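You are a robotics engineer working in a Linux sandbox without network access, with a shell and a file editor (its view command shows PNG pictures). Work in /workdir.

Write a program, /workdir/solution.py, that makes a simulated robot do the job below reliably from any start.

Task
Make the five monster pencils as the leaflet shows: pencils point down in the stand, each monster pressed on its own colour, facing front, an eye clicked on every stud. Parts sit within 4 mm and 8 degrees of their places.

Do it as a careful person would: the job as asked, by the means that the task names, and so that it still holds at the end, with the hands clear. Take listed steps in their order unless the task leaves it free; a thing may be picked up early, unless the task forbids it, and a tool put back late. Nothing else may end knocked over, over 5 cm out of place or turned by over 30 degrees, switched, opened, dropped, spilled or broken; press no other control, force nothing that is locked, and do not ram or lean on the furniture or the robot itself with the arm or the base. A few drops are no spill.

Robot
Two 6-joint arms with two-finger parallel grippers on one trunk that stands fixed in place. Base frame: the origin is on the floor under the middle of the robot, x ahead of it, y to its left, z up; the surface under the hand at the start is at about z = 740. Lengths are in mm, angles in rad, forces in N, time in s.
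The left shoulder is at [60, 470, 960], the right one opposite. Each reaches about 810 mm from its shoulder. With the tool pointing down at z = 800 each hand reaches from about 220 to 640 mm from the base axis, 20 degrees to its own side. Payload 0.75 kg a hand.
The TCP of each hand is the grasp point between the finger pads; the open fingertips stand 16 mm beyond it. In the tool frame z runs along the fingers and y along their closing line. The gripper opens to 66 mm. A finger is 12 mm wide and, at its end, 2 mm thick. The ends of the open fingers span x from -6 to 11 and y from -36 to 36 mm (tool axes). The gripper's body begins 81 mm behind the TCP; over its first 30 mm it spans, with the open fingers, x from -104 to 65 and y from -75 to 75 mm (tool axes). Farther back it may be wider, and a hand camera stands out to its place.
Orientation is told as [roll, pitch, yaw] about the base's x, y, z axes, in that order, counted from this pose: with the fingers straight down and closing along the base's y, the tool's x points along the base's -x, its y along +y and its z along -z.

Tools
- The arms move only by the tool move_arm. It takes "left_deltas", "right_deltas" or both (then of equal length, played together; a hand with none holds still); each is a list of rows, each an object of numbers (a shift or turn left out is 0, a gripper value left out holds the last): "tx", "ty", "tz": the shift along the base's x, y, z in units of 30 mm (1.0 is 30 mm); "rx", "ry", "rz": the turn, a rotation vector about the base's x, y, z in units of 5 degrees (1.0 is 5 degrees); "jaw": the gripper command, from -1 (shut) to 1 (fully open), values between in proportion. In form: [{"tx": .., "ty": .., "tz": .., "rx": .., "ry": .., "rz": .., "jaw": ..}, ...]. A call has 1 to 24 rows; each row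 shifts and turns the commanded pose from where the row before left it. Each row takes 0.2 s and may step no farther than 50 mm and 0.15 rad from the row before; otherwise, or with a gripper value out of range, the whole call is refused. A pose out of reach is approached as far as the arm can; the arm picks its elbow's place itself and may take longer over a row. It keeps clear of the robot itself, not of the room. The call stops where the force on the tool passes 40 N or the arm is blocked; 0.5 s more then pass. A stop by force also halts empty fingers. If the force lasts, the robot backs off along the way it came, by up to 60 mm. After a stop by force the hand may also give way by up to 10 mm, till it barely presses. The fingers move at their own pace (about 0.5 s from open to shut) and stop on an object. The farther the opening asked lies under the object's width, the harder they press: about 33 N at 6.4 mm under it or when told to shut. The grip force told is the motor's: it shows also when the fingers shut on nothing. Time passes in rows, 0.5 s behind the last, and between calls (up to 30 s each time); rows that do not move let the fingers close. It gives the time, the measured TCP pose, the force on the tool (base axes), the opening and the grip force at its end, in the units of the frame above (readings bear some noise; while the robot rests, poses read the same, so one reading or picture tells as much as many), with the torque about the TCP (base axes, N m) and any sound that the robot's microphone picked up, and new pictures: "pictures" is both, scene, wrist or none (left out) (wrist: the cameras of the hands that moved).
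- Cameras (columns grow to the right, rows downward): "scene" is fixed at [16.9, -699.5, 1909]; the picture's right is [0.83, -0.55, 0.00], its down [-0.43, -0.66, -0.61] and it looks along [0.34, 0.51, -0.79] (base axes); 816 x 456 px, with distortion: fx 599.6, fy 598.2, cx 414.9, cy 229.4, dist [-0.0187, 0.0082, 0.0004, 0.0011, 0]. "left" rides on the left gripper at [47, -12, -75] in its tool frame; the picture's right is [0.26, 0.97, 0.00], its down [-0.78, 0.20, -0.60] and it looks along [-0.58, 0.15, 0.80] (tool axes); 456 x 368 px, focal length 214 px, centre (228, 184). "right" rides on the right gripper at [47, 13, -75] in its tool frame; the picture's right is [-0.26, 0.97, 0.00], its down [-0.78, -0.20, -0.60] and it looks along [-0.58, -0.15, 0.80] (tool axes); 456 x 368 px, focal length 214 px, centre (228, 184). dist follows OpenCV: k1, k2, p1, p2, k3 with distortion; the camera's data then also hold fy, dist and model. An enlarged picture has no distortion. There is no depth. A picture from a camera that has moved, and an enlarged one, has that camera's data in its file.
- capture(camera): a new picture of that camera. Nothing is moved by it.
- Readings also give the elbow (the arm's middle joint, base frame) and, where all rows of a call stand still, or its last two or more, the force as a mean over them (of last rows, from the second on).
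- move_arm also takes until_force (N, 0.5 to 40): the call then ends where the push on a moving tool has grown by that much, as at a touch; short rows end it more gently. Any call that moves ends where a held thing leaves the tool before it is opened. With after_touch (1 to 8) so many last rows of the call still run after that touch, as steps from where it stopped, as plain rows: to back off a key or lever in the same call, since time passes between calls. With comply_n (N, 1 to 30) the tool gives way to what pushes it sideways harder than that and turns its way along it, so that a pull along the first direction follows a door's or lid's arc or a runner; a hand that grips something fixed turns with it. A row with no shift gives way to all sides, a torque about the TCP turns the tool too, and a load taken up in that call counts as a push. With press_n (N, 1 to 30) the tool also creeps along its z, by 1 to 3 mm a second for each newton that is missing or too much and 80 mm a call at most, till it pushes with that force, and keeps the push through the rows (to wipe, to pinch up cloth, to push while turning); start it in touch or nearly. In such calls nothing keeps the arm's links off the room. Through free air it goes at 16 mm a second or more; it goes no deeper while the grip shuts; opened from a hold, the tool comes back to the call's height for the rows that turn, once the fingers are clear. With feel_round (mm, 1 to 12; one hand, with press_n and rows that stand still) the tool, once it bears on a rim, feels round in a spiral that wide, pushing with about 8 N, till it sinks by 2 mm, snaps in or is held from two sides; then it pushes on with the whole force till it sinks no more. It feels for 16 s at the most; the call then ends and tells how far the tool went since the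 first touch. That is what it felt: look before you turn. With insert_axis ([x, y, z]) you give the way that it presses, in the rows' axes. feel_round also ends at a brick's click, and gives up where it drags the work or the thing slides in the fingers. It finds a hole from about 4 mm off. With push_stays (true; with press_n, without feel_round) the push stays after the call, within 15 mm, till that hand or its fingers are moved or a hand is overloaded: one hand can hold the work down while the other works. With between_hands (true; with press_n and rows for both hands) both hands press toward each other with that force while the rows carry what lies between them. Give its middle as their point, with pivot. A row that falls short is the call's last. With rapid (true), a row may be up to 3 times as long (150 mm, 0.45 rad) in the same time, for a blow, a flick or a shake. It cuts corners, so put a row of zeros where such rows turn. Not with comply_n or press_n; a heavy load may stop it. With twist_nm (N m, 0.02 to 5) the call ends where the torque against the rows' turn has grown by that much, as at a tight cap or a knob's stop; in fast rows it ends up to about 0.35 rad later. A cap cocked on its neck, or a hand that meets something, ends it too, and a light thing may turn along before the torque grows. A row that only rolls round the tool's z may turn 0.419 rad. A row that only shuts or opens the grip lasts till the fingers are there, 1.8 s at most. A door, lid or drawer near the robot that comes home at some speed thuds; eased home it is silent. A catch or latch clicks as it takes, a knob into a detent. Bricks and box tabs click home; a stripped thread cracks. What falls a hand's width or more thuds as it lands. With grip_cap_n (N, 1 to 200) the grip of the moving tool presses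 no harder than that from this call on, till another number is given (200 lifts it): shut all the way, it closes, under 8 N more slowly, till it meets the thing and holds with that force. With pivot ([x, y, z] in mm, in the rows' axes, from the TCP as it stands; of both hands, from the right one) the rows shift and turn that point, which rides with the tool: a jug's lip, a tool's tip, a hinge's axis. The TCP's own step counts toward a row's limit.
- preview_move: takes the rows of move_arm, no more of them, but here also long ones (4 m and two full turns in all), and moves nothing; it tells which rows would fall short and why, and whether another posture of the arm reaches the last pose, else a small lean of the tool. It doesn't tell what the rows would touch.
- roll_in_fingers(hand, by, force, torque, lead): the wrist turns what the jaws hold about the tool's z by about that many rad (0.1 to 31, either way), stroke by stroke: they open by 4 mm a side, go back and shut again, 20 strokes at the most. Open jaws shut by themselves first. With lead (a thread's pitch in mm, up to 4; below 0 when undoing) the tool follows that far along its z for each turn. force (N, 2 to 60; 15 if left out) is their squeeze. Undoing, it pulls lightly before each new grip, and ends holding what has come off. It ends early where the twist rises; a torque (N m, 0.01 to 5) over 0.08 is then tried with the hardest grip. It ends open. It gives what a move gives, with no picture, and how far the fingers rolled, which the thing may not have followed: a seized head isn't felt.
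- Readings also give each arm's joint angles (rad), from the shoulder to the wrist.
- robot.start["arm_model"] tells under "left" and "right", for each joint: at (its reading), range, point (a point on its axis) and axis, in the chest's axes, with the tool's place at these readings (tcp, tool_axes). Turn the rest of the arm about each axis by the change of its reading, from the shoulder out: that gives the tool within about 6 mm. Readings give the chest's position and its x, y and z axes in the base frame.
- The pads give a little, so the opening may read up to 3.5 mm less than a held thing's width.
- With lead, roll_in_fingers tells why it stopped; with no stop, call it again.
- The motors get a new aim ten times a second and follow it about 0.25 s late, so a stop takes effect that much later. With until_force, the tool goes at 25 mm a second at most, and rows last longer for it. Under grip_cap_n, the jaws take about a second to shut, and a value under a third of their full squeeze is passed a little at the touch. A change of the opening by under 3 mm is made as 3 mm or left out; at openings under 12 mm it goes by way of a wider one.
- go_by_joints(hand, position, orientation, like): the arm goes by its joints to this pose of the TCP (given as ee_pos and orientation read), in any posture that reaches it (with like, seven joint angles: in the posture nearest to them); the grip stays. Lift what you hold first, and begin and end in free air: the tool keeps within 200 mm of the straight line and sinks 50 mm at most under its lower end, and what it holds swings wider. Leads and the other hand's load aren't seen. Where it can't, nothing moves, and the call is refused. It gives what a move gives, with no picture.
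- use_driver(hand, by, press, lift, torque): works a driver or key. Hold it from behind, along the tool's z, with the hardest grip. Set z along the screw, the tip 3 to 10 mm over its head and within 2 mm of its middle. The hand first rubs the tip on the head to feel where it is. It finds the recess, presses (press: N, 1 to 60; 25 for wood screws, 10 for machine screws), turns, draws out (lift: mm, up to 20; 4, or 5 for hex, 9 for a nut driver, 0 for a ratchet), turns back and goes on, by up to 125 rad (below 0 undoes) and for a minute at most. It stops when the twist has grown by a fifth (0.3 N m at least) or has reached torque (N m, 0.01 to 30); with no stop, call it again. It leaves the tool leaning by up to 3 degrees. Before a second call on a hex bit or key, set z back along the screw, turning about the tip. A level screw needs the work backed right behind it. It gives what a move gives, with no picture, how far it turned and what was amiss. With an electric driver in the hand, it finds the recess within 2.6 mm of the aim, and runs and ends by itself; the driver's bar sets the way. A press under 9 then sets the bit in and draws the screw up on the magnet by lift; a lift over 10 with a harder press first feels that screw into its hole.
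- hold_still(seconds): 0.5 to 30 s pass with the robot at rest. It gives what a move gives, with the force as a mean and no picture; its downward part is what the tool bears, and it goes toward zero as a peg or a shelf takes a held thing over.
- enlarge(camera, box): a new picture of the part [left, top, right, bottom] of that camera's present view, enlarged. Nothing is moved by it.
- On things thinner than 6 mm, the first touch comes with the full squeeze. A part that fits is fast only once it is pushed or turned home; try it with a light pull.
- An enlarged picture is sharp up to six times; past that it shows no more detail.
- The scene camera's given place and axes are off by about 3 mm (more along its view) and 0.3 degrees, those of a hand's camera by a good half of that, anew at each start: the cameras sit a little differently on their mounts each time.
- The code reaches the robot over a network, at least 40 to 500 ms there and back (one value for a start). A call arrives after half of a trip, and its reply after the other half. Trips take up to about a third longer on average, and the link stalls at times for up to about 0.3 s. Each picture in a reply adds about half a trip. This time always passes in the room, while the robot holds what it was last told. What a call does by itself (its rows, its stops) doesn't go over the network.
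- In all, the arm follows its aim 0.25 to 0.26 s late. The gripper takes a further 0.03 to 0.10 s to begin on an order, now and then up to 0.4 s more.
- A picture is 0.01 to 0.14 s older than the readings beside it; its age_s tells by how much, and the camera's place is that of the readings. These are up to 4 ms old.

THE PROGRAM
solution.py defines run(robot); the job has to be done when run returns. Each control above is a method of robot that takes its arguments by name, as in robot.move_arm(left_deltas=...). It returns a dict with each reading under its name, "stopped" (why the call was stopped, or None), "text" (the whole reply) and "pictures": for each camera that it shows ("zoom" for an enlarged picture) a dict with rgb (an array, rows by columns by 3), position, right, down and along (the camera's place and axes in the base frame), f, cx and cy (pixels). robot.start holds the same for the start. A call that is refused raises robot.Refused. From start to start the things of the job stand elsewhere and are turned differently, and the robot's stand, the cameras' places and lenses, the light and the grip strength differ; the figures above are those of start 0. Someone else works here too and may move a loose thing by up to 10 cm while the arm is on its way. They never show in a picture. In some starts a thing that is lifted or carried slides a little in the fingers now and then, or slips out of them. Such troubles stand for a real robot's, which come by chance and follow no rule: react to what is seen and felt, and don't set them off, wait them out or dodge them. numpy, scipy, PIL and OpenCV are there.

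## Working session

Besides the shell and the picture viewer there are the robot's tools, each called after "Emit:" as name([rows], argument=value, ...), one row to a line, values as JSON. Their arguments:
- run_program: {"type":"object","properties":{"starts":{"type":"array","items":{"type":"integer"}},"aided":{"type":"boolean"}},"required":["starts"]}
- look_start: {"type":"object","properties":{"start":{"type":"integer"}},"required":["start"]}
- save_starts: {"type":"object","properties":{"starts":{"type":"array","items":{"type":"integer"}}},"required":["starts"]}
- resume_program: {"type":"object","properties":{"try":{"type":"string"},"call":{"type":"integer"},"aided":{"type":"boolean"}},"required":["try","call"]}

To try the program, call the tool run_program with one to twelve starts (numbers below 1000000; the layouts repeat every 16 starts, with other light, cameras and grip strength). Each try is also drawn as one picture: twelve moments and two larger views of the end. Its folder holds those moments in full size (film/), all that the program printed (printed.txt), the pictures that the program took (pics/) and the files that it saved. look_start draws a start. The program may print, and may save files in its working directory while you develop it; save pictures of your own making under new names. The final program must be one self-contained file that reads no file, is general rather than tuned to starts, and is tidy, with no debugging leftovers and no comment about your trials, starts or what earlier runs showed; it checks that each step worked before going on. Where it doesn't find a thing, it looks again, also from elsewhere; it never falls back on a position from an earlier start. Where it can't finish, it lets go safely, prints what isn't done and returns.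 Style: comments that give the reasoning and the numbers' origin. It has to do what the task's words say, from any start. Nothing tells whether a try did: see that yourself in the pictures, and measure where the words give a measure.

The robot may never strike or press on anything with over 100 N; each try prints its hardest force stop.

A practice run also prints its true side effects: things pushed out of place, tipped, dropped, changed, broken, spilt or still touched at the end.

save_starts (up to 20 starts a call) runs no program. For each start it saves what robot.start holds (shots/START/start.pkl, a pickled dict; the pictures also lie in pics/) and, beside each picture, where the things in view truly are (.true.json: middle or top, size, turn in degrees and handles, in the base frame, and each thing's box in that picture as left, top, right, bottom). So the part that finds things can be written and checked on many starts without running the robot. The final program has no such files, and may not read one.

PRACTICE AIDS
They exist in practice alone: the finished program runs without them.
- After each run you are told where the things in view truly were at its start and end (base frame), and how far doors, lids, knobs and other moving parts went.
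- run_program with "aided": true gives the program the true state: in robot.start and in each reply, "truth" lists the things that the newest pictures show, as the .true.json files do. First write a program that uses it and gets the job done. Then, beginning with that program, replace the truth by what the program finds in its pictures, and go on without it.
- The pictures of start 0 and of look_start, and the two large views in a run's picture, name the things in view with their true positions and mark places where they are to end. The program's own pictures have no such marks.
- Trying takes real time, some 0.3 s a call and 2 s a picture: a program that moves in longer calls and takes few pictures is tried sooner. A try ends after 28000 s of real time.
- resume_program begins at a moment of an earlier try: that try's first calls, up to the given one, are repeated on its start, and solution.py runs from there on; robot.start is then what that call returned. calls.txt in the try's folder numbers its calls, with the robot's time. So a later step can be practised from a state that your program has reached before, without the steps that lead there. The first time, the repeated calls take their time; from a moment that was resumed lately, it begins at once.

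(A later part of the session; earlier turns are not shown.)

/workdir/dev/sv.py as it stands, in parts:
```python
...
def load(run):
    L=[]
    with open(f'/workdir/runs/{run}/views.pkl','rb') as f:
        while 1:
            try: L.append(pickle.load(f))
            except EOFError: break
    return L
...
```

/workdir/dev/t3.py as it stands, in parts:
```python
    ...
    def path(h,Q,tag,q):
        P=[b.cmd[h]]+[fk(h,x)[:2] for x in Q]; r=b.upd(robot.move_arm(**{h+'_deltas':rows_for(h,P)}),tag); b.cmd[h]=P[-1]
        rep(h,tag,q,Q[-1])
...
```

```bash
cd /workdir; cat src/c_cal.py src/d_see.py
```

```text
# ---------------------------------------------------------------- calibration

# The hands lie some degrees from where they are read, because each joint's zero is off. The
# offsets, and each camera's seat on its hand, follow from marks that many pictures share.
# One sigma for each: six joints (the wrist's are the worst), the seat's shift and its turn.
DOUBTS = np.r_[np.radians([1, 1, 1, 2.5, 2.5, 2.5]), [2.5] * 3, np.radians([0.2] * 3)]


def landmarks(view):
    """SIFT marks of a picture, as rays in the camera's axes; the dark fingers are left out."""
    grey = cv2.resize(cv2.cvtColor(view.rgb, cv2.COLOR_RGB2GRAY), None, fx=2, fy=2, interpolation=cv2.INTER_CUBIC)
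    smooth = cv2.medianBlur(grey, 9)
    bright = (cv2.erode(smooth, np.ones((7, 7))) > 0.35 * np.percentile(smooth, 75)).astype(np.uint8)
    marks, words = cv2.SIFT_create(1500, contrastThreshold=0.02).detectAndCompute(grey, bright)
    if len(marks) < 2:
        return np.zeros((0, 3)), np.zeros((0, 128), np.float32)
    pixels = (np.array([m.pt for m in marks]) + 0.25) / 2
    return view.rays(pixels) @ view.axes, np.sqrt(words / (words.sum(1, keepdims=True) + 1e-6))


def shared_marks(views):
    """For each sighting of a mark that three pictures or more show: its picture, mark and ray."""
    rays, words = zip(*map(landmarks, views))
    first = np.cumsum([0] + [len(r) for r in rays])
    links = []
    for i, j in itertools.combinations(range(len(views)), 2):
        if min(len(rays[i]), len(rays[j])) < 12:
            continue
        likeness = words[i] @ words[j].T
        best, second = -np.partition(-likeness, 1, axis=1)[:, :2].T
        a = np.flatnonzero(1 - best < 0.62 * (1 - second))      # Lowe's ratio of 0.79, squared
        b = likeness[a].argmax(1)
        plane = unit(np.cross(views[j].place - views[i].place, rays[i][a] @ views[i].axes.T))
        near = np.abs((plane * (rays[j][b] @ views[j].axes.T)).sum(1)) < 0.17
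        a, b = a[near], b[near]
        if len(a) < 12:
            continue
        flat = [r[:, :2] / r[:, 2:] for r in (rays[i][a], rays[j][b])]
        fits = cv2.findEssentialMat(*flat, np.eye(3), cv2.RANSAC, 0.999, 0.8 / views[i].f)[1]
        if fits is not None and fits.sum() >= 12:
            links.append(np.c_[first[i] + a, first[j] + b][fits[:, 0] > 0])
    if not links:
        raise Trouble('the pictures share no marks')
    links = np.concatenate(links)
    graph = coo_matrix((np.ones(len(links)), links.T), (first[-1],) * 2)
    mark = connected_components(graph, directed=False)[1]
    picture = np.repeat(np.arange(len(views)), np.diff(first))
    sightings = np.bincount(mark)
    pictures = np.bincount(np.unique(np.c_[mark, picture], axis=0)[:, 0])
    keep = ((pictures >= 3) & (sightings <= 1.3 * pictures))[mark]
    return picture[keep], np.unique(mark[keep], return_inverse=True)[1], np.concatenate(rays)[keep]


def crossing(places, rays, weights=1., group=None):
    """The point nearest to all rays; with `group`, one point for each group of them."""
    across = (np.eye(3) - rays[:, :, None] * rays[:, None]) * np.reshape(weights, (-1, 1, 1))
    terms = np.concatenate([across, across @ places[:, :, None]], 2).reshape(len(rays), 12)
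    index = np.zeros(len(rays), int) if group is None else group
    sums = np.stack([np.bincount(index, column) for column in terms.T], 1).reshape(-1, 3, 4)
    points = np.linalg.solve(sums[..., :3] + 1e-12 * np.eye(3), sums[..., 3:])[..., 0]
    return points[0] if group is None else points


def calibrate(rig, shots):
    """Fit joint offsets and camera seats to (arm, reading, picture) shots.

    Gives the marks that fit well, and whether they were enough.
    """
    picture, mark, seen = shared_marks([arm.view(shot, reading) for arm, reading, shot in shots])

    def seat(arm, x):
        x = x.reshape(2, 12)[rig.arms.index(arm)] * DOUBTS
        return x[:6], (arm.told_mount[0] + x[6:9], rotation(x[9:]) @ arm.told_mount[1])

    def cameras(x):
        places, axes = [], []
        for arm, reading, _ in shots:
            offset, mount = seat(arm, x)
            _, _, p, R = arm.chain(reading + offset)
            places.append(p + R @ mount[0])
            axes.append(R @ mount[1])
        return np.array(places), np.array(axes)

    def misses(x, weights):
        """How far, in pixels, each ray passes its mark; how far away that is; and the marks."""
        places, axes = (a[picture] for a in cameras(x))
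        rays = (axes @ seen[..., None])[..., 0]
        marks = crossing(places, rays, weights, mark)
        to_mark = marks[mark] - places
        return 214 * (unit(to_mark) - rays), norm(to_mark, axis=1), marks

    x, weights = np.zeros(24), np.ones(len(mark))
    for scale in np.r_[np.geomspace(12, 0.5, 12), [0.5] * 6]:     # wrong matches fade out gradually
        miss, far, marks = misses(x, weights)
        trust = 1 / (1 + (norm(miss, axis=1) / scale) ** 2) ** 2 + 1e-6
        weights = trust * (400 / np.maximum(far, 100)) ** 2
        miss = misses(x, weights)[0]
        root = np.sqrt(trust)[:, None] / (2 * scale)
        J = np.stack([((misses(x + step, weights)[0] - miss) * root).ravel() for step in 1e-3 * np.eye(24)], 1) / 1e-3
        x -= np.linalg.solve(J.T @ J + np.eye(24), J.T @ (miss * root).ravel() + x)
    doubt = np.sqrt(np.diag(np.linalg.inv(J.T @ J + np.eye(24)))).reshape(2, 12) * DOUBTS
    log('calibrated', len(mark), (trust > .25).mean(), np.median(norm(miss, axis=1)), np.bincount(picture, trust > .25).astype(int))  #dev
    for arm, d in zip(rig.arms, doubt): o, m = seat(arm, x); log(' ', arm.name, np.degrees(o) * 10, m[0], np.degrees(turn_between(arm.told_mount[1], m[1])) * 10, 'doubt', np.degrees(d[:6]) * 10, d[6:9])  #dev
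    for arm in rig.arms:
        arm.offset, arm.mount = seat(arm, x)
    return marks[np.bincount(mark, trust > 0.25) >= 4], (trust > 0.25).sum() > 500 and doubt[:, :6].max() < np.radians(0.4)


# ---------------------------------------------------------------- what pictures show

# The leaflet's order, from the robot's left, with each colour's hue, the hue's spread (degrees)
# and its least saturation. Orange needs much, as wood has its hue; blue some, as the wall has.
COLOURS = {'green': (95, 40, 0.3), 'purple': (280, 30, 0.25), 'orange': (24, 9, 0.6),
           'blue': (220, 18, 0.38), 'red': (358, 13, 0.4)}


def ramp(x, zero, one):
    return np.clip((x - zero) / (one - zero), 0, 1)


class Sheet:
    """Pictures resampled on a square grid of points, `step` apart along two unit directions."""

    def __init__(self, centre, directions, half, step):
        self.centre, self.directions, self.step = centre, np.array(directions), step
        self.at = self.offsets(*np.broadcast_to(half, 2))
        self.grid = centre + self.at @ self.directions

    def offsets(self, across, along=None):
        ticks = [np.arange(-n, n + 1) * self.step for n in (int(across / self.step), int((along or across) / self.step))]
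        return np.stack(np.meshgrid(*ticks), -1)

    def show(self, rgb):
        self.rgb = rgb.astype(np.float32)
        self.hue, self.saturation, self.value = np.moveaxis(cv2.cvtColor(self.rgb, cv2.COLOR_RGB2HSV), -1, 0)
        self.grey = self.rgb.mean(2)

    def blur(self, image, sigma):
        return cv2.GaussianBlur(image.astype(np.float32), (0, 0), sigma / self.step)

    def hued(self, colour):
        hue, spread, _ = COLOURS[colour]
        return ramp(np.abs((self.hue - hue + 180) % 360 - 180), 1.5 * spread, spread) * (self.value > 12)

    def tint(self, colour):
        least = COLOURS[colour][2]
        return self.hued(colour) * ramp(self.saturation, least - 0.08, least + 0.08)

    def mean(self, image, where):
        """The mean of an image over a mask (made from `offsets`), laid round each grid point."""
        return cv2.filter2D(image.astype(np.float32), -1, where / where.sum(), borderType=cv2.BORDER_REPLICATE)

    def ring(self, image, inner, outer, squash=1.):
        r = norm(self.offsets(outer) / [1, squash], axis=2)
        return self.mean(image, (r >= inner) & (r <= outer))

    def dark_spot(self, radius, squash=1.):
        """How much darker than its rim a disc round each point is, as a share."""
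        rim = self.ring(self.grey, 1.2 * radius, 1.7 * radius, squash)
        return 1 - (self.ring(self.grey, 0, 0.9 * radius, squash) + 5) / (rim + 5)

    def best(self, score):
        """The grid point with the highest score, and that score."""
        i = np.unravel_index(np.argmax(score), score.shape)
        return self.grid[i], score[i]


class Mosaic(Sheet):
    """The median of some views on a plane, level unless told; sharp for what lies in that plane."""

    def __init__(self, views, centre, half, step, directions=np.eye(3)[:2]):
        super().__init__(centre, directions, half, step)
        self.layers, self.usable = [], []
        for view in views:      # a view flatter than 25 degrees is mostly hidden by other things
            steep = np.abs(unit(self.grid - view.place) @ np.cross(*directions)) > 0.42
            self.usable.append(steep & (view.sample(self.grid, view.open) > 0))
            self.layers.append(np.where(self.usable[-1][..., None], view.sample(self.grid), np.uint8(255)))
        count, ranked = np.sum(self.usable, 0), np.sort(self.layers, axis=0)
        self.show(np.mean([np.take_along_axis(ranked, k[None, ..., None], 0)[0]
                           for k in (np.maximum(count - 1, 0) // 2, count // 2)], 0))
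        self.seen = count >= min(2, len(views) // 3 + 1)

    def agreement(self):
        """How well the views' fine detail coincides."""
        detail = []
        for layer, usable in zip(self.layers, self.usable):
            shade = np.log(layer + np.float32(20))
            inner = cv2.erode(usable.astype(np.uint8), np.ones((int(20 / self.step),) * 2))
            detail.append((shade - self.blur(shade, 4)) * inner[..., None])
        return (np.sum(detail, 0) ** 2).sum() - np.square(detail).sum()


def cylinder(radius, low, high, axes=np.eye(3)):
    """Points round both rims of a cylinder along the z of `axes`."""
    rim = radius * turn(2, np.arange(24) * np.pi / 12)[:, :, 0]
    return np.r_[rim + low * UP, rim + high * UP] @ axes.T


class Patch(Sheet):
    """One view round a point, upright and square to the line of sight."""

    def __init__(self, view, centre, half, step=0.2):
        self.sight = unit(centre - view.place)
        right = unit(np.cross(self.sight, UP))
        super().__init__(centre, [right, np.cross(right, self.sight)], half, step)
        self.view, self.open = view, view.sample(self.grid, view.open) > 0
        self.show(view.sample(self.grid))

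    def outline(self, size, *bodies):
        """A mask, `size` to each side, of how convex bodies (as points round the origin) show here."""
        mask = np.zeros(self.offsets(size).shape[:2], np.uint8)
        for body in bodies:
            corners = (body @ self.directions.T / self.step + len(mask) // 2) * 16
            cv2.fillConvexPoly(mask, cv2.convexHull(corners.round().astype(np.int32)), 1, shift=4)
        return mask

    def contrast(self, feature, mask, rim):
        """Round each point: the feature just within the mask's edge, less that just outside it."""
        depth = [cv2.distanceTransform(m, cv2.DIST_L2, 5) * self.step for m in (mask, 1 - mask)]
        inside, outside = (self.mean(feature, (d > 0) & (d < rim)) for d in depth)
        return inside - outside

    def peak(self, score, reach):
        """The middle of the score's highest peak within reach of the centre, as a sighting."""
        score = np.where(norm(self.at, axis=2) <= reach, score, 0)
        top, height = self.best(score)
        weight = np.maximum(score - 0.85 * height, 0) * (norm(self.grid - top, axis=2) < 2) + 1e-12
        self.found = np.tensordot(weight / weight.sum(), self.grid), height  #dev
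        return Sighting(self.view.place, np.tensordot(weight / weight.sum(), self.grid), height)


class Sighting(NamedTuple):
    """A line of sight from a camera through a point, and how plain the thing there was."""
    camera: np.ndarray
    point: np.ndarray
    score: float

    def at_height(self, z):
        return self.camera + (self.point - self.camera) * (z - self.camera[2]) / (self.point[2] - self.camera[2])


def meeting(sightings, guess=None):
    """Where lines of sight meet, and by how much they miss; a guess settles what they leave open."""
    places = np.array([s.camera for s in sightings])
    rays = unit(np.array([s.point for s in sightings]) - places)
    if guess is None:
        point = crossing(places, rays)
    else:
        point = crossing(np.r_[places, [guess] * 3], np.r_[rays, np.eye(3)], [1.] * len(rays) + [1e-3] * 3)
    return point, norm(np.cross(point - places, rays), axis=1).max()
```

```bash
cd /workdir; cat src/e_find.py src/f_close.py src/t_close.py src/t_cal.py; cat dev/off.py dev/sv.py dev/fake.py
```

```text
# ---------------------------------------------------------------- finding things from above

# Sizes, measured in the pictures. Heights are over the mat, which lies 9 over the table's 740.
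MAT = 749.
PENCIL_LENGTH, PENCIL_HEIGHT = 175., 18.
STAND_HEIGHT, HOLE_PITCH, HOLE_DEPTH = 56., 66., 50.
WOOD = np.array([0.3, 0., -0.3])        # bare wood's red, green and blue, less its grey, as shares
PEG_HEIGHT = 43.                        # of the middle of a monster on its peg
EYE_HEIGHT, PUPIL = 11., np.array([-9.4, 0., 3.4])      # the ball's middle; the pupil from there


def find_holes(top):
    """The stand's five holes, left to right, in a mosaic of its top; and how plain they are."""
    wood = top.ring(ramp(top.rgb[..., 0] / (top.rgb[..., 2] + 1), 1.1, 1.25), 9, 22)
    spot = top.blur(np.sqrt(np.clip(top.dark_spot(6), 0, 0.4)) * wood * top.seen, 1.5)
    found = []
    for angle in np.radians(np.arange(-40, 40.1, 0.5)):
        row = np.outer(np.arange(2, -3, -1) * HOLE_PITCH, turn(2, angle)[:, 1])
        shifted = [cv2.warpAffine(spot, np.c_[np.eye(2), -h[:2] / top.step], spot.shape[::-1]) for h in row]
        middle, score = top.best(np.mean(shifted, 0) + np.min(shifted, 0))
        found.append((middle + row, score / 2))
    return max(found, key=lambda f: f[1])


def find_monster(mosaic, colour):
    """Middle and plainness of a round blob of the colour; cloths and the leaflet are too wide."""
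    tint = mosaic.tint(colour) * mosaic.seen
    return mosaic.best(mosaic.ring(tint, 0, 20) - mosaic.ring(tint, 34, 46))


def find_pencil(sheet, colour, angles=np.arange(0, 180, 2.)):
    """Middle, direction from point to end, and plainness of a pencil in a sheet's plane."""
    paint = sheet.hued(colour) * np.maximum(sheet.saturation - COLOURS[colour][2] / 2, 0) * sheet.seen
    at, found = sheet.offsets(80), []
    for angle in np.radians(angles):    # a strip 7 wide, not more: the rack's rails have 14
        along, across = np.abs(np.moveaxis(at @ turn(2, angle)[:2, :2], -1, 0))
        sides = (across > 5.5) & (across < 8.5)
        strip = sheet.mean(paint, (along < 76) & (across < 3)) - 1.3 * sheet.mean(paint, (along < 76) & sides)
        found.append((*sheet.best(strip), angle))
    middle, score, angle = max(found, key=lambda f: f[1])
    way, side = turn(2, angle)[:2, :2].T @ sheet.directions
    if score < 0.02:
        return middle, way, 0.
    paint = paint * np.maximum(paint - sheet.ring(paint, 7, 12), 0)
    for _ in range(3):      # the line through the painted points near it
        along, across = (sheet.grid - middle) @ way, (sheet.grid - middle) @ side
        near = (np.abs(along) < 80) & (np.abs(across) < 7)
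        slope, shift = np.polyfit(along[near], across[near], 1, w=np.sqrt(paint[near] + 1e-9))
        middle, way, side = middle + shift * side, unit(way + slope * side), unit(side - slope * way)
    # Of its ends, one is blunt and one a cone of bare wood, 18 long: try that either way round.
    along, across = (sheet.grid - middle) @ way, np.abs((sheet.grid - middle) @ side)
    near = (across < 5) & (np.abs(np.abs(along) - 86) < 24) & sheet.seen
    slices, which = np.unique(2 * np.round(along[near] / 2), return_inverse=True)
    chroma = sheet.rgb[near] / (sheet.grey[near, None] + 10)
    chroma = np.stack([np.bincount(which, c - chroma.mean(1)) for c in chroma.T], 1) / np.bincount(which)[:, None]
    fits = []
    for shift, sign in itertools.product(np.arange(-20, 20.1, 0.5), (1, -1)):
        from_point = sign * (slices - shift) + PENCIL_LENGTH / 2
        rest = chroma - np.outer(np.interp(from_point, [3, 17, 21], [0, 0.5, 0]), WOOD)
        model = np.c_[np.ones(len(slices)), np.interp(from_point, [17, 21, 172, 177], [0, 1, 1, 0])]
        fits.append((((model @ np.linalg.lstsq(model, rest, rcond=None)[0] - rest) ** 2).sum(), shift, sign))
    _, shift, sign = min(fits)
    log('   pencil', colour, round(score, 2), min(f[0] for f in fits if f[2] != sign) / min(fits)[0])  #dev
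    return middle + shift * way, sign * way, score


def find_pupils(mosaic, allowed):
    """Black dots on an unpainted ground, with their plainness, the plainest first."""
    plain = ramp(mosaic.ring(mosaic.saturation, 6, 16), 0.25, 0.15) * (mosaic.ring(mosaic.seen, 0, 8) > 0.99)
    all_round = np.min([mosaic.mean(mosaic.grey, norm(mosaic.offsets(10) - 7 * turn(2, a)[:2, 0], axis=2) < 2.5)
                        for a in np.arange(8) * np.pi / 4], 0)
    score = (1 - mosaic.ring(mosaic.grey, 0, 2.2) / (all_round + 1)) * plain * allowed
    found = []
    for _ in range(12):
        found.append(mosaic.best(score))
        score[norm(mosaic.grid - found[-1][0], axis=2) < 16] = 0
    return found


def find_leaflet(marks):
    """The leaflet as a solid: the plane that holds most marks over the table, with a wide rim."""
    marks = marks[(marks[:, 2] > MAT + 40) & (norm(marks[:, :2], axis=1) < 1000)]
    trios = marks[np.random.default_rng(0).integers(len(marks), size=(300, 3))]
    normals = unit(np.cross(trios[:, 1] - trios[:, 0], trios[:, 2] - trios[:, 0]) + 1e-9)
    on_plane = np.abs(marks @ normals.T - (normals * trios[:, 0]).sum(1)) < 4
    marks = marks[on_plane[:, on_plane.sum(0).argmax()]]
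    normal = np.linalg.svd(marks - marks.mean(0), full_matrices=False)[2][2]
    across = unit(np.cross(UP, normal))
    axes = np.stack([normal, across, np.cross(normal, across)], 1)
    low, high = np.percentile(marks @ axes, [1, 99], axis=0)
    return solid(axes @ (low + high) / 2 - 40 * axes[:, 2], (high - low) / 2 + [0, 50, 70], 0, axes)


# ---------------------------------------------------------------- finding things in close-ups

# A monster's own axes: x from its face to its back, z up, the origin 27 over its socket's mouth.
# An eye's are alike, with the origin in the middle of the ball.
SOCKET, FLANGE, STUD_APART = -27., 22., 11.5
EYE_RADIUS = 9.7
TWO_EYED = 'purple', 'orange', 'red'
DARK_MOUTHED = 'green', 'orange'


def studs_of(colour):
    """Middles of the flanges' tops, in the monster's axes."""
    return np.array([[0, y, FLANGE] for y in ((STUD_APART, -STUD_APART) if colour in TWO_EYED else (0,))])


def pale(patch):
    """White plastic or yarn: hardly coloured, and not much darker than the brightest round it."""
    bright = np.percentile(patch.grey, 97)
    return ramp(patch.blur(patch.saturation, 0.2), 0.42, 0.22) * ramp(patch.grey, 0.2 * bright, 0.4 * bright)


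def sight_ball(view, guess, reach):
    """An eye's ball: white and ribbed, where the mat and the wall are smooth."""
    patch = Patch(view, guess, reach + 14)
    shade = np.log(patch.grey + 20)
    ribs = patch.blur(np.abs(patch.blur(shade, 0.15) - patch.blur(shade, 0.45)), 0.35)
    ribs = np.sqrt(np.minimum(ribs / np.percentile(ribs, 90), 1)) * pale(patch)
    disc = (norm(patch.offsets(13), axis=2) < EYE_RADIUS + 0.3).astype(np.uint8)
    return patch.peak(patch.contrast(ribs, disc, 2.2) + 0.5 * (patch.mean(ribs, disc) - patch.ring(ribs, 11, 14)), reach)


def sight_pupil(view, guess, reach):
    """A pupil: a black bead, 6 across, with no black round it."""
    patch = Patch(view, guess, reach + 6)
    bright = np.percentile(patch.grey, 90)
    disc = (norm(patch.offsets(5), axis=2) < 3).astype(np.uint8)
    return patch.peak(patch.contrast(ramp(patch.grey, 0.42 * bright, 0.25 * bright) * patch.open, disc, 1.5), reach)


def sight_studs(view, colour, guess, axes, reach, studs=None):
    """The middle between a monster's studs, by their white against its yarn, for a known turn."""
    patch = Patch(view, guess, reach + 24)
    bodies = [cylinder(radius, low, high, axes) + axes @ stud
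              for stud in (studs_of(colour) * [1, 1, 0] if studs is None else studs)
              for radius, low, high in ((6, -2.3, 0), (2.2, 0, 5))]
    yarn = patch.tint(colour)
    return patch.peak(patch.contrast(pale(patch) * (1 - yarn) - yarn, patch.outline(23, *bodies), 2) / 2, reach)


def sight_socket(view, colour, guess, reach):
    """The dark mouth, 9 across, in a monster's underside."""
    patch = Patch(view, guess, reach + 8)
    squash = abs(patch.sight[2])
    ring = patch.ring(patch.value, 4.6, 6.5, squash)
    dark = 1 - (patch.ring(patch.value, 0, 3.8, squash) + 3) / (ring + 3)
    return patch.peak(dark * patch.ring(patch.hued(colour), 5, 8, squash), reach)


def sight_top(view, colour, guess, reach):
    """The middle of a standing pencil's blunt end."""
    patch = Patch(view, guess, reach + 12)
    return patch.peak(patch.contrast(patch.tint(colour), patch.outline(10, cylinder(3.8, -40, 0)), 2), reach)


def face_turn(view, colour, place, axes, turns):
    """Of these turns about its own z, the one that puts a monster's mouth where it shows; its plainness."""
    patch = Patch(view, place, 34)
    yarn = np.median(patch.value[(patch.tint(colour) > 0.5) | (norm(patch.at, axis=2) < 3)])
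    if colour in DARK_MOUTHED:
        thread = ramp(patch.value, 0.55 * yarn, 0.3 * yarn) * ramp(patch.saturation, 0.75, 0.5)
    else:
        thread = ramp(patch.saturation, 0.42, 0.22) * ramp(patch.value, 0.6 * yarn, 0.9 * yarn)
    thread, body = patch.blur(thread, 0.5), patch.blur(patch.hued(colour), 1)
    depth, bulge = (16.5, 0.004) if colour in TWO_EYED else (18.5, 0.02)
    y, z = np.meshgrid(np.arange(-13.5, 14), np.arange(-6.5, 7))
    mouth = (np.abs(y) < 8.5) & (np.abs(z) < 3)
    found = [(0., 0.)]
    for angle, height in itertools.product(turns, np.arange(-15, -5.)):
        turned = axes @ turn(2, angle)
        if turned[:, 0] @ patch.sight > 0.55:
            sight = place + np.stack([bulge * y * y - depth, y, z + height], -1) @ turned.T - view.place
            on_patch = view.place + sight * ((place - view.place) @ patch.sight / (sight @ patch.sight))[..., None]
            at = ((on_patch - place) @ patch.directions.T / patch.step + len(thread) // 2).astype(np.float32)
            seen, around = (cv2.remap(image, at, None, cv2.INTER_LINEAR) for image in (thread, body))
            found.append(((seen[mouth].mean() - 2 * seen[~mouth].mean()) * around[~mouth].mean(), angle))
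    scores, angles = np.array(found).T
    weight = np.maximum(scores - 0.8 * scores.max(), 0) * (np.abs(angles - angles[scores.argmax()]) < 0.3) + 1e-12
    return weight @ angles / weight.sum(), scores.max()


class World:
    def solids(self, without=()):
        return [solid([-285, 0, 333], (500, 1500, 500)),solid([600, 0, 330], (400, 1500, 500))]
DOWN = [(290, -290, 980, 0, -18), (290, -50, 980, 0, -18), (400, -340, 970, -15, 0), (420, -90, 980, 10, 0), (470, -230, 960, 45, -5), (370,-170,930,20,-10)]
OUTW = [(330, -300, 1050, 35, 30, 0), (500, -300, 940, 55, 45, 0), (500, -80, 1000, 5, 45, 0), (420, 30, 920, -10, 55, 0),
          (370, -170, 910, 10, 65, 0), (450, -150, 1000, 20, 45, 70), (470, -170, 990, 20, 45, -70), (520, 70, 960, 35, 50, 0)]
def run(robot):
    w=World(); rig = Rig(robot, w); shots = []; T={}
    for arm in rig.arms: arm.park()
    for arm in rig.arms:
        for x, y, z, az, tilt, roll in [d+(0,) for d in DOWN]+OUTW:
            q = arm.joints(np.array([x, y * arm.side + 50 * (1 - arm.side), z]), tool(az * arm.side, tilt, roll * arm.side))
            arm.travel(q, hold=1); p=arm.picture(); shots.append((arm, arm.reading.copy(), p))
            for t in rig.truth: T[tuple(t['centre'])]=t
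        arm.park()
    marks,ok=calibrate(rig,shots); pickle.dump(([(a.name,r,p) for a,r,p in shots],[(a.offset,a.mount) for a in rig.arms],marks,list(T.values())),open('S.pkl','wb'))
class World:
    def solids(self, without=()):
        return [solid([600, 0, 330], (400, 1500, 500)), solid([-285, 0, 333], (500, 1500, 500))]

SURVEY = [(330, -290, 940, 0, 0, 0), (400, -330, 930, 40, 5, 0), (330, -80, 950, 0, 5, 0), (440, -130, 960, 40, -12, 0),
          (330, -300, 1050, 35, 30, 0), (500, -300, 940, 55, 50, 0), (500, -80, 1000, 5, 45, 0), (420, 30, 920, -10, 60, 0),
          (370, -170, 910, 10, 65, 0), (450, -150, 1000, 20, 45, 70), (470, -170, 990, 20, 45, -70), (520, 70, 960, 35, 55, 0)]
def run(robot):
    rig = Rig(robot, World()); D = []
    for arm in rig.arms: arm.park()
    for arm in rig.arms:
        for x, y, z, az, tilt, roll in SURVEY:
            q = arm.joints(np.array([x, y * arm.side + 40 * (1 - arm.side), z]), tool(az * arm.side, tilt, roll * arm.side))
            arm.travel(q, hold=1); v = arm.look(); D.append((arm.name, arm.reading.copy(), v.rgb, arm.mount, arm.lens, rig.truth))
            log(arm.name, (arm.q - q) * 1e3, arm.pose()[0] - arm.chain(q)[2])
        arm.park()
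    pickle.dump(D, open('D.pkl', 'wb'))
"""offline: load a survey run and calibrate"""
import os,sys,pickle; os.environ['LOGF']='/dev/stdout'; exec(open('/workdir/solution.py').read())
sys.path.insert(0,'/workdir/dev'); from u import grid
class FakeRobot:
    def __init__(s,n): s.start=pickle.load(open(f'/workdir/shots/{n%16}/start.pkl','rb'))
def survey_of(run):
    D=pickle.load(open(f'/workdir/runs/{run}/D.pkl','rb')); rig=Rig(FakeRobot(int(run.split('start')[1])),World()); shots=[]
    for name,reading,rgb,mount,lens,truth in D:
        arm=rig.arms[name=='right']; arm.mount=arm.told_mount=mount; arm.lens=lens; arm.reading=reading
        v=arm.view(dict(rgb=rgb,f=lens[0],cx=lens[1][0],cy=lens[1][1])); v.truth=truth; shots.append((arm,reading,v))
    return rig,shots
def mk(d):
    v=View.__new__(View); v.__dict__.update(d); return v
def views_of(r): return [mk(d) for n,d in pickle.load(open(f'/tmp/{r}.pkl','rb'))]
def loadv(run):
    L=[]
    with open(f'/workdir/runs/{run}/views.pkl','rb') as f:
        while 1:
            try: L.append(mk(pickle.load(f)))
            except EOFError: break
    return L
def patch(v,c,half,n=120):
    z=unit(c-v.place); x=unit(np.cross(z,UP)); y=np.cross(z,x); g=np.linspace(-half,half,n)
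    return v.sample(c+g[None,:,None]*x+g[:,None,None]*y)
def save(ims,n,f='/tmp/a.png'): cv2.imwrite(f,grid([np.ascontiguousarray(i[...,::-1]) if i.ndim==3 else i for i in ims],n))
def survey_views(run): return [mk({**d,'arm':n}) for n,d in pickle.load(open(f'/workdir/runs/{run}/survey.pkl','rb'))]
SHIFT={0:(0,0),8:(0,0),10:(0,0),12:(0,0),1:(-50,0),3:(-50,0),2:(-50,50),4:(-100,150),5:(0,50),6:(-50,100),14:(-50,100),7:(-100,0),9:(-100,0),11:(0,100),13:(0,100),15:(-100,100)}
TP=dict(purple=233,red=271,blue=309,green=347,orange=385); TM=dict(green=(530,-242,-81),orange=(530,-317,-93),purple=(615,-205,-90),red=(615,-280,-85),blue=(615,-355,-104))
def surveyed(run):
    S,cal,marks,T=pickle.load(open(f'/workdir/runs/{run}/S.pkl','rb')); n=int(run.split('start')[1]); rig=Rig(FakeRobot(n),World())
    for a,(o,m) in zip(rig.arms,cal): a.offset,a.mount=o,m
    return rig,[(rig.arms[nm=='right'],r,p) for nm,r,p in S],marks,T,np.r_[SHIFT[n%16],0]
R22=['022_start%d'%n for n in (8,20,23,27,30,31,34,44)]
def top(m): return np.ascontiguousarray(np.clip(m,0,255).astype(np.uint8).swapaxes(0,1)[::-1,::-1])
def prep(r):
    rig,shots,marks,T,d=surveyed(r)
    for arm in rig.arms:
        V=[a.view(p,q) for a,q,p in shots if a is arm][:6]
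        m=Mosaic(V,np.array([440.,100-200*arm.side,749]),(120,200),8); px=m.rgb[m.seen&(m.value<250)]; b=px[:,2]/px[:,0]; g=np.median((px/px.mean(1,keepdims=True))[b>np.median(b)],0); arm.balance=1/g
    return [a.view(p,q) for a,q,p in shots],marks,T,d
def old(n):
    V=loadv(f'021_start{n}'); S=survey_views(f'021_start{n}')
    for v in V+S: v.open=np.ones(v.rgb.shape[:2],np.uint8)
    m=Mosaic([S[k] for k in (12,13,14,15)],np.array([440.,-100,749]),(120,200),8); px=m.rgb[m.seen&(m.value<250)&(m.value>70)]; b=px[:,2]/px[:,0]; g=np.median((px/px.mean(1,keepdims=True))[b>np.median(b)],0)
    for v in V: v.rgb=np.minimum(v.rgb/g,255).astype(np.uint8)
    return V
def mark(v,c,half,n,*pts):
    im=patch(v,c,half,n).copy(); z=unit(c-v.place); x=unit(np.cross(z,UP)); y=np.cross(z,x)
    for p,r in pts:
        d=p-v.place; d=d*((c-v.place)@z)/(d@z)+v.place-c; cv2.circle(im,(int(16*((d@x+half)/2/half*(n-1))),int(16*((d@y+half)/2/half*(n-1)))),int(16*r*n/2/half),(0,255,0),1,cv2.LINE_AA,4)
    return im
import sys,pickle; sys.path.insert(0,'/workdir/dev')
from u import *
def load(run):
    L=[]
    with open(f'/workdir/runs/{run}/views.pkl','rb') as f:
        while 1:
            try: L.append(pickle.load(f))
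            except EOFError: break
    return L
if __name__=='__main__':
    L=load(sys.argv[1]); n=int(sys.argv[2]); sc=float(sys.argv[3]); idx=eval('np.r_['+sys.argv[4]+']') if len(sys.argv)>4 else [v['n'] for v in L]
    ims=[]
    for v in L:
        if v['n'] in idx:
            im=cv2.resize(np.ascontiguousarray(v['rgb'][::-1,::-1,::-1]),None,fx=sc,fy=sc,interpolation=cv2.INTER_AREA); cv2.putText(im,f"{v['n']} c{v['call']} {v['tag']}",(3,14),0,.45,(0,255,255),1); ims.append(im)
    cv2.imwrite('/tmp/a.png',grid(ims,n))
"""A kinematic stand-in for the robot, to catch errors offline."""
import os,sys,pickle; os.environ['LOGF']='/tmp/o.txt'; os.chdir('/tmp'); exec(open('/workdir/solution.py').read())
class Fake:
    class Refused(Exception): pass
    def __init__(s,n=0): s.start=pickle.load(open(f'/workdir/shots/{n}/start.pkl','rb')); s.rig=None; s.rows=0
    def move_arm(s,**k):
        r=dict(s.start); r['text']='time'; r['stopped']=None
        for a in s.rig.arms:
            if not hasattr(a,'cmd'): a.cmd=list(a.chain(a.aim)[2:]); a.g=66
            for row in k.get(a.name+'_deltas',[]):
                d=np.array([row.get(x,0) for x in('tx','ty','tz')])*30; w=np.radians(np.array([row.get(x,0) for x in('rx','ry','rz')])*5); s.rows+=1
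                assert norm(d)<50 and norm(w)<.15,(d,w)
                a.cmd=[a.cmd[0]+d,rotation(w)@a.cmd[1]]
                if 'jaw' in row: a.g=(row['jaw']+1)*33
            q=a.joints(*a.cmd); assert not np.isnan(q[0]),a.cmd
            r[a.name+'_joint angles']=np.insert(q,2,0); r[a.name+'_ee_pos']=a.cmd[0]; r[a.name+'_orientation']=Rotation.from_matrix(a.cmd[1]@DOWNWARD.T).as_euler('xyz'); r[a.name+'_finger_gap']=a.g
        return r
_i=Rig.__init__
def _init(self,robot,world): _i(self,robot,world); robot.rig=self
Rig.__init__=_init
if __name__=='__main__':
    for n in (0,8,15): f=Fake(n); t=time.time(); run(f); print(n,f.rows,f.rig.calls,time.time()-t)
```

View /workdir/start0/pics/000_scene.png

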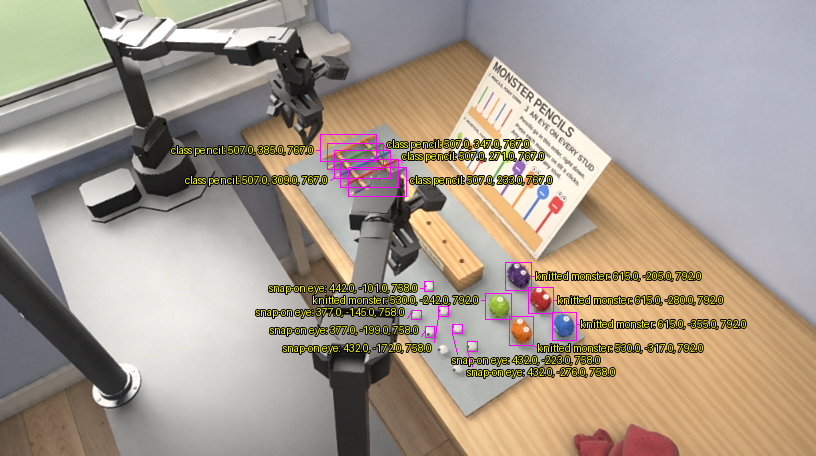

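```bash
cd /workdir; cat dev/lib2.py; echo ------; cat dev/t9.py; echo -----; cat dev/t8.py; ls runs/019_start0 runs/020_start0; for r in 013_start1 014_start0 015_start0 016_start0 017_start0 018_start0 019_start0; do echo $r; wc -l runs/$r/calls.txt; done
```

```text
def jac(a,q):
    p,R=a.fk(q); J=np.zeros((6,6))
    for i in range(6):
        qq=q.copy(); qq[i]+=1e-5; pp,RR=a.fk(qq); J[:,i]=np.r_[pp-p,rotvec(RR@R.T)]/1e-5
    return J
def _read(a,r):
    n=a.name
    if n+'_ee_pos' not in r: return
    j=np.delete(r[n+'_joint angles'],2); p,R=a.fk(j); J=jac(a,j); e=np.r_[r[n+'_ee_pos']+a.D-p,rotvec(Rot.from_euler('xyz',r[n+'_orientation']).as_matrix()@R0@R.T)]
    w=np.r_[[1/.12]*3,[1/1e-3]*3]; a.q=j+np.linalg.lstsq(np.r_[J*w[:,None],np.eye(6)/.6e-3],np.r_[e*w,np.zeros(6)],rcond=None)[0]
    a.gap=r[n+'_finger_gap']; a.F=np.array(r.get(n+'_mean force',r[n+'_force'])); a.grip=r[n+'_grasp_force']
Arm.read=_read
def calcam(a,z):
    p,R=a.fk(a.q); P,RR=a.pose(); dR=RR@R.T
    return dict(rgb=z['rgb'],c=P+dR@(z['position']+a.D-p),R=dR@np.stack([z['right'],z['down'],z['along']],1),f=z['f'],cx=z['cx'],cy=z['cy'])
def low(a,P,az,tilt,dist,z):
    al=np.array([-.577,-.152*a.s,.803]); R=tool(0,tilt); v=R@al; R=Rz(np.radians(az)-np.arctan2(v[1],v[0]))@R
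    c=np.array(P)-dist*np.array([np.cos(np.radians(az)),np.sin(np.radians(az)),0]); c[2]=z; return c-R@[47,12.6*a.s,-75],R
SH={}
def shot(b,a,P,half,name):
    z=b.look(a,P,half,name); SH[name]=calcam(a,z); pickle.dump(SH,open('SH.pkl','wb')); return SH[name]
COMP=np.array([4,5,1.5,17,3.5,40])*1e-6
def pjac(a,rel):
    J=jac(a,a.q+a.off); r=a.pose()[1]@rel; J[:3]+=np.cross(J[3:].T,r).T; return J
def point(a,rel): p,R=a.pose(); return p+R@rel
def servo(a,rel,P,R,tol=(.35,.35,1.2,1.2,1.2,1.5),tries=10):
    tol=np.array(tol)
    for k in range(tries):
        e=np.r_[P-point(a,rel),np.degrees(rotvec(R@a.pose()[1].T))]
        if (np.abs(e)<tol).all(): break
        J=pjac(a,rel); J[3:]*=57.3; J/=tol[:,None]; best=None
        for m in range(1,64):
            I=[i for i in range(6) if m>>i&1]; d=np.zeros(6); d[I]=np.linalg.solve(J[:,I].T@J[:,I]+np.eye(len(I))*100,J[:,I].T@(e/tol))
            take=(np.sign(d)*BAND/2-a.slack)*(d!=0)
            c=((J@d-e/tol)**2).sum()+((np.linalg.norm(J,axis=0)*(.12*np.abs(take)+.15*np.abs(d)))**2).sum()
            if best is None or c<best[0]: best=(c,d,take)
        _,d,take=best; q0=a.q.copy(); a.send([a.aim+d+take*.7],hold=1)
        a.slack=np.clip(a.slack+d+take*.7-(a.q-q0),-BAND/2,BAND/2); mv=np.abs(a.q-q0)>2e-3; a.slack[mv&(d!=0)]=(np.sign(d)*BAND/2)[mv&(d!=0)]
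    log(' servo',k,np.r_[P-point(a,rel),np.degrees(rotvec(R@a.pose()[1].T))])
def sink(a,rel,xy,mm,loaded,gain=.5):
    J=pjac(a,rel)[:3]; d=-COMP*J[2] if loaded else np.array([0,1.,0,0,0,0]); d=d/-(J[2]@d)*mm
    e=np.r_[xy-point(a,rel)[:2],0]*gain; I=[0,1,2]; d[I]+=np.linalg.solve(J[:,I],e)
    return a.send(a.dense([a.aim,a.aim+d],3),hold=2)
------
def measure(b,A,L,top,S,col,views,tag):
    ra,rb,dbg,rels=[],[],[],[]; p0=A.pose()[0]
    for i,v in enumerate(views):
        P,Ro=low(L,top,v,55,150,866); L.line(P,Ro); L.send([],hold=1); sh=A.pose()[0]-p0; c=shot(b,L,top+[0,0,8],32,f'{tag}{i}')
        t,w=pencil_top(c,top,col,dbg); s,sc=socket(c,S+sh,col,dbg); ra.append((c['c'],t)); rb.append((c['c']-sh,s-sh)); log('  view',t,round(w,1),s,round(sc,2))
    (T,e1),(S,e2)=meet(ra),meet(rb); S=S+sh; p,R=A.pose(); log(tag,'top',T,'S-T',S-T,round(e1,1),round(e2,1))
    cv2.imwrite(tag+'_d.png',np.hstack([x[:160,:,::-1] for x in dbg])); return T,R.T@(S-p)
def run(robot):
    b=Bot(robot); cal0(b); L,A=b.L,b.R;
    top=np.array([523,16,929.5]); Rp=A.pose()[1]; S=np.array([524,19,941.])
    top,rel=measure(b,A,L,top,S,'orange',(-15,-60),'a')
    servo(A,rel,top+[0,0,7],Rp)
    top,rel=measure(b,A,L,top,point(A,rel),'orange',(-60,-15),'b')
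    servo(A,rel,top+[0,0,4],Rp); A.send([],hold=3); F0=A.F.copy()
    for k in range(40):
        r=sink(A,rel,top[:2],2.5,A.F[2]-F0[2]>5); log(k,point(A,rel)-top,A.F-F0,b.near('monster',top),b.near('pencil',top-[0,0,87]))
        if k%4==3: shot(b,L,top+[0,0,8],45,f's{k:02}')
        if r['stopped'] or A.F[2]-F0[2]>24 or 'click' in r['text']: break
    shot(b,L,top+[0,0,8],45,'t')
-----
def run(robot):
    b=Bot(robot); cal0(b); L,A=b.L,b.R; L.sync(); A.sync(); D=[]
    L.joint_to([300,380,1000],tool(0,0))
    A.joint_to([480,-100,950],tool(0,0)); A.sync()
    def go(tag,**row):
        r=b.call('move_arm',right_deltas=[row]); r.pop('truth',0); D.append((tag,row,r))
    for k in range(30): go('tx+',tx=.005)
    for k in range(30): go('tx-',tx=-.005)
    A.sync(); A.joint_to([500,-50,980],tool(15,40)); a0=A.aim.copy()
    for j in (4,0):
      for s in np.r_[0:12,12:-12:-1,-12:0]:
        A.aim=a0.copy(); A.aim[j]+=s*1.e-3; p,R=A.fk(A.aim)
        r=b.call('go_by_joints',hand='right',position=(p-A.D).tolist(),orientation=Rot.from_matrix(R@R0.T).as_euler('xyz').tolist()); r.pop('truth',0); D.append((f'g{j} {s}',0,r))
    pickle.dump(D,open('D.pkl','wb'))
runs/019_start0:
SH.pkl
a0.png
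a1.png
calls.txt
film
film.png
o.txt
pics
printed.txt
solution.py

runs/020_start0:
D.pkl
calls.txt
film
film.png
o.txt
pics
printed.txt
solution.py
views.pkl
013_start1
140 runs/013_start1/calls.txt
014_start0
217 runs/014_start0/calls.txt
015_start0
169 runs/015_start0/calls.txt
016_start0
164 runs/016_start0/calls.txt
017_start0
161 runs/017_start0/calls.txt
018_start0
161 runs/018_start0/calls.txt
019_start0
168 runs/019_start0/calls.txt
```

```bash
cd /workdir; tail -30 runs/018_start0/o.txt | cut -c1-220; echo; tail -30 runs/019_start0/o.txt | cut -c1-220; cat runs/019_start0/printed.txt | tail; cat dev/lib1.py | head -120
```

```text
  view [522.6  14.2 927.6] 7.2 [527.5  15.2 940.8] 0.44
  File "solution.py", line 207, in measure
    t,w=pencil_top(c,top,col,dbg); s,sc=socket(c,S+sh,col,dbg); ra.append((c['c'],t)); rb.append((c['c']-sh,s-sh)); log('  view',t,round(w,1),s,round(sc,2))
        ~~~~~~~~~~^^^^^^^^^^^^^^^
  File "solution.py", line 186, in pencil_top
    l,r=edge(k-33,k-18),edge(k+18,k+34); el=(P-v['c'])[2]/np.linalg.norm((P-v['c'])[:2])
        ~~~~^^^^^^^^^^^
  File "solution.py", line 185, in edge
    i=a+g[a:b].argmax(); j=np.arange(i-3,i+4); return (g[j]*u[j]).sum()/g[j].sum()
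        ~~~~~~~~~~~~~^^
ValueError: attempt to get argmax of an empty sequence
import numpy as np, cv2, pickle, time
from scipy.spatial.transform import Rotation as Rot
np.set_printoptions(suppress=True,precision=1,linewidth=170)
OUT=open('o.txt','w',buffering=1)
def log(*a): print(*a,file=OUT)
UP=np.array([0,0,1.])
def Rz(a): c,s=np.cos(a),np.sin(a); return np.array([[c,-s,0],[s,c,0],[0,0,1.]])
def Ry(a): c,s=np.cos(a),np.sin(a); return np.array([[c,0,s],[0,1,0],[-s,0,c]])
R0=np.diag([-1.,1.,-1.])
def rotvec(R): return Rot.from_matrix(R).as_rotvec()
def rotm(v): return Rot.from_rotvec(v).as_matrix()
def tool(az,tilt,roll=0): return Rz(np.radians(az))@Ry(-np.radians(tilt))@R0@Rz(np.radians(roll))
LO=np.array([-3.05,-1.81,0.035,-3.05,-1.83,-3.05]); HI=np.array([3.05,1.22,3.1,3.05,2.199,3.05])
L1=np.hypot(59.55,300); A1=np.arctan2(59.55,300)
BAND=np.array([3,34,14,8,8,8])*1e-3
class Arm:
    def __init__(a,bot,name):
        a.bot,a.name=bot,name; a.s=1 if name=='right' else -1; a.S=np.array([60,-470.*a.s,960]); a.off=np.zeros(6); a.slack=np.zeros(6)
    D=np.array([5.7,0,0])
    def fk(a,q):
        s=a.s; A=Rz(s*q[0]); E=a.S+A@Ry(q[1])@np.array([59.55,0,300]); F=A@Ry(q[1]+q[2]); W=E+F[:,2]*300
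        R=F@Rz(s*q[3])@Ry(q[4])@Rz(s*q[5]); return W+R[:,2]*199.7+a.D,R
    def ik(a,p,R,g=1):
        s=a.s; W=np.array(p)-R[:,2]*199.7-a.S-a.D; az=np.arctan2(W[1],W[0]); r=np.hypot(W[0],W[1]); c=(W@W-L1*L1-300**2)/(2*L1*300)
        if abs(c)>1: return None
        b=np.arccos(c); up=np.arctan2(r,W[2])-np.arctan2(300*np.sin(b),L1+300*c); M=(Rz(az)@Ry(up+b)).T@R
        return np.array([s*az,up-A1,b+A1,s*np.arctan2(g*M[1,2],g*M[0,2]),g*np.arccos(np.clip(M[2,2],-1,1)),s*np.arctan2(g*M[2,1],-g*M[2,0])])
    def read(a,r):
        n=a.name
        if n+'_ee_pos' not in r: return
        j=np.delete(r[n+'_joint angles'],2); q=a.ik(r[n+'_ee_pos']+a.D,Rot.from_euler('xyz',r[n+'_orientation']).as_matrix()@R0,np.sign(j[4]) or 1)
        a.q=q if q is not None and np.abs(q-j).max()<.05 else j
        a.gap=r[n+'_finger_gap']; a.F=np.array(r[n+'_force']); a.grip=r[n+'_grasp_force']
    def pose(a): return a.fk(a.q+a.off)
    def send(a,Q,jaw=None,hold=0,**kw):
        P=[a.fk(q) for q in [a.aim]+list(Q)]; rows=[]
        for (p0,Ra),(p1,Rb) in zip(P[:-1],P[1:]):
            rows.append(dict(zip(['tx','ty','tz','rx','ry','rz'],map(float,np.r_[(p1-p0)/30,np.degrees(rotvec(Rb@Ra.T))/5]))))
        rows+=[{'tx':0.} for _ in range(hold)]
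        if jaw is not None: rows[0]['jaw']=float(np.clip(jaw/33-1,-1,1))
        while rows:
            r=a.bot.call('move_arm',**{a.name+'_deltas':rows[:24]},**kw); rows=rows[24:]
            if r['stopped']: log('STOP',r['stopped']); a.aim=a.q.copy(); a.slack[:]=0; return r
        if len(Q): a.aim=Q[-1].copy()
        return r
    def dense(a,Q,step=35,rstep=.11):
        out=[]
        for q0,q1 in zip(Q[:-1],Q[1:]):
            n=1
            while True:
                S=[q0+(q1-q0)*k/n for k in range(n+1)]; P=[a.fk(q) for q in S]
                w=max(max(np.linalg.norm(x[0]-y[0])/step,np.linalg.norm(rotvec(x[1]@y[1].T))/rstep) for x,y in zip(P[:-1],P[1:])); w=max(w,np.abs(q1-q0).max()/n/.16)
                if w<=1: break
                n=max(n+1,int(n*w))
            out+=S[1:]
        return out
    def follow(a,Q,**kw):
        "Q: wanted read joints; the aim leads each by half its dead band"
        prev=a.q; C=[]; base=a.aim-a.q-a.slack; base=-np.array([0,12,3,0,0,0])*1e-3 if kw.pop('fresh',False) else base
        for q in Q:
            a.slack=np.clip(a.slack+(q-prev)*6,-BAND/2,BAND/2); prev=q; C.append(q+base+a.slack)
        step=kw.pop('step',40)
        return a.send(a.dense([a.aim]+C,step,.13),**kw)
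    def joint_to(a,p,R,**kw):
        q=a.ik(p,R)-a.off; log('joint_to',a.name,np.array(p).round(),np.round(q,2).tolist())
        return a.follow(a.dense([a.q,q]),fresh=True,**kw)
    def line(a,p,R=None,step=30,**kw):
        p0,Ra=a.pose(); R=Ra if R is None else R; w=rotvec(R@Ra.T); p=np.array(p,float)
        n=int(max(1,np.ceil(np.linalg.norm(p-p0)/step),np.ceil(np.linalg.norm(w)/.1)))
        return a.follow([a.ik(p0+(p-p0)*k/n,rotm(w*k/n)@Ra)-a.off for k in range(1,n+1)],**kw)
    def err(a,p,R):
        pm,Rm=a.pose(); return np.r_[p-pm,np.degrees(rotvec(R@Rm.T))]
    def settle(a,p,R,tol=(.4,.4,1.5,.6,.6,.6),tries=6):
        tol=np.array(tol); p=np.array(p,float)
        for k in range(tries):
            e=a.err(p,R)
            if (np.abs(e)<tol).all(): break
            pm,Rm=a.pose(); J=np.zeros((6,6))
            for i in range(6):
                q=a.q+a.off; q[i]+=1e-4; pp,RR=a.fk(q); J[:,i]=np.r_[pp-pm,np.degrees(rotvec(RR@Rm.T))]/1e-4/tol
            best=None
            for m in range(1,64):
                I=[i for i in range(6) if m>>i&1]; d=np.zeros(6); d[I]=np.linalg.solve(J[:,I].T@J[:,I]+np.eye(len(I))*100,J[:,I].T@(e/tol))
                take=(np.sign(d)*BAND/2-a.slack)*(d!=0)
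                c=((J@d-e/tol)**2).sum()+((np.linalg.norm(J,axis=0)*(.12*np.abs(take)+.15*np.abs(d)))**2).sum()
                if best is None or c<best[0]: best=(c,d,take)
            _,d,take=best; q0=a.q.copy(); a.send([a.aim+d+take*.8],hold=1)
            a.slack=np.clip(a.slack+d+take*.8-(a.q-q0),-BAND/2,BAND/2); mv=np.abs(a.q-q0)>2e-3; a.slack[mv&(d!=0)]=(np.sign(d)*BAND/2)[mv&(d!=0)]
        log(' settle',a.name,k,a.err(p,R))
    def jaw(a,mm,hold=4,**kw): return a.send([],jaw=mm,hold=hold,**kw)
    def sync(a):
        p,R=a.fk(a.aim); a.bot.call('go_by_joints',hand=a.name,position=(p-a.D).tolist(),orientation=Rot.from_matrix(R@R0.T).as_euler('xyz').tolist(),like=np.insert(a.aim,2,0).tolist())
class Bot:
    def __init__(b,robot):
        b.r=robot; b.L,b.R=Arm(b,'left'),Arm(b,'right'); b.truth=robot.start.get('truth'); b.n=0; b.scene=robot.capture(camera='scene'); b.truth=b.scene.get('truth')
        for a in (b.L,b.R):
            a.read(robot.start); a.aim=a.q.copy()
    def call(b,name,**kw):
        r=getattr(b.r,name)(**kw); b.n+=1
        for a in (b.L,b.R): a.read(r)
        b.truth=r.get('truth',b.truth)
        extra=[l for l in r['text'].split('\n') if not l.startswith(('time','left','right','chest','taken')) and 'times; it' not in l and 'stops so far' not in l]
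        if extra: log('   >>',b.n,extra)
        return r
    def near(b,name,p):
        T=[t for t in b.truth if name in t['name']]
        t=min(T,key=lambda t:np.linalg.norm(np.array(t['centre'])-p)); return t['centre'],t['yaw'],t['tilt']
    def look(b,a,P,half,name=None):
        "zoom on point P, half-width in mm"
        if a is None: c=b.scene['pictures']['scene']; pos=c['position']; C=np.stack([c['right'],c['down'],c['along']],1); W,H=816,456
        else:
            p,R=a.pose(); pos=p+R@[47,12.6*a.s,-75]; r=np.array([-.254*a.s,.967,0]); al=np.array([-.577,-.152*a.s,.803]); C=R@np.stack([r,np.cross(al,r),al],1); c=dict(f=214.5,cx=228,cy=184); W,H=456,368
        Y=C.T@(np.array(P)-pos); u,v=c['f']*Y[:2]/Y[2]+[c['cx'],c['cy']]; h=c['f']*half/Y[2]
        box=[int(max(0,u-h)),int(max(0,v-h*H/W)),int(min(W,u+h)),int(min(H,v+h*H/W))]
        try: r=b.call('enlarge',camera=a.name if a else 'scene',box=box)
        except b.r.Refused as e: log('refused',e,box); return
        if name: cv2.imwrite(name+'.png',r['pictures']['zoom']['rgb'][:,:,::-1])
        return r['pictures']['zoom']
def cal0(b):
    b.L.off=np.radians([-0.63,-0.13,0.11,1.58,1.71,2.26]); b.R.off=np.radians([-0.22,-0.47,0.04,0.75,0.77,0.68])
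```

```bash
cd /workdir; python3 - <<'E'
import sys; sys.path.insert(0,'dev')
from sv import load
L=load('021_start13'); print([(v['n'],v['tag']) for v in L][24:])
E
python3 dev/sv.py 021_start13 6 0.55 '25:55'
```

```text
[(25, 'eye-65 432 -20 758'), (26, 'eye-107 432 -72 758'), (27, 'eye-126 432 -123 758'), (28, 'eye-126 432 -123 758'), (29, 'eye-97 432 -176 758'), (30, 'eye-97 432 -176 758'), (31, 'eye-126 377 -45 758'), (32, 'eye-126 377 -45 758'), (33, 'eye86 385 -85 758'), (34, 'eye86 385 -85 758'), (35, 'mon-81 530 -142 792'), (36, 'mon-81 530 -142 812'), (37, 'mon-90 615 -105 792'), (38, 'mon-93 530 -217 792'), (39, 'mon-93 530 -217 812'), (40, 'mon-104 615 -255 792'), (41, 'mon-104 615 -255 812'), (42, 'mon-85 615 -180 792'), (43, 'stand 525 186 805'), (44, 'pen 507 447 767'), (45, 'pen 507 333 767'), (46, 'pen 507 485 767')]
```

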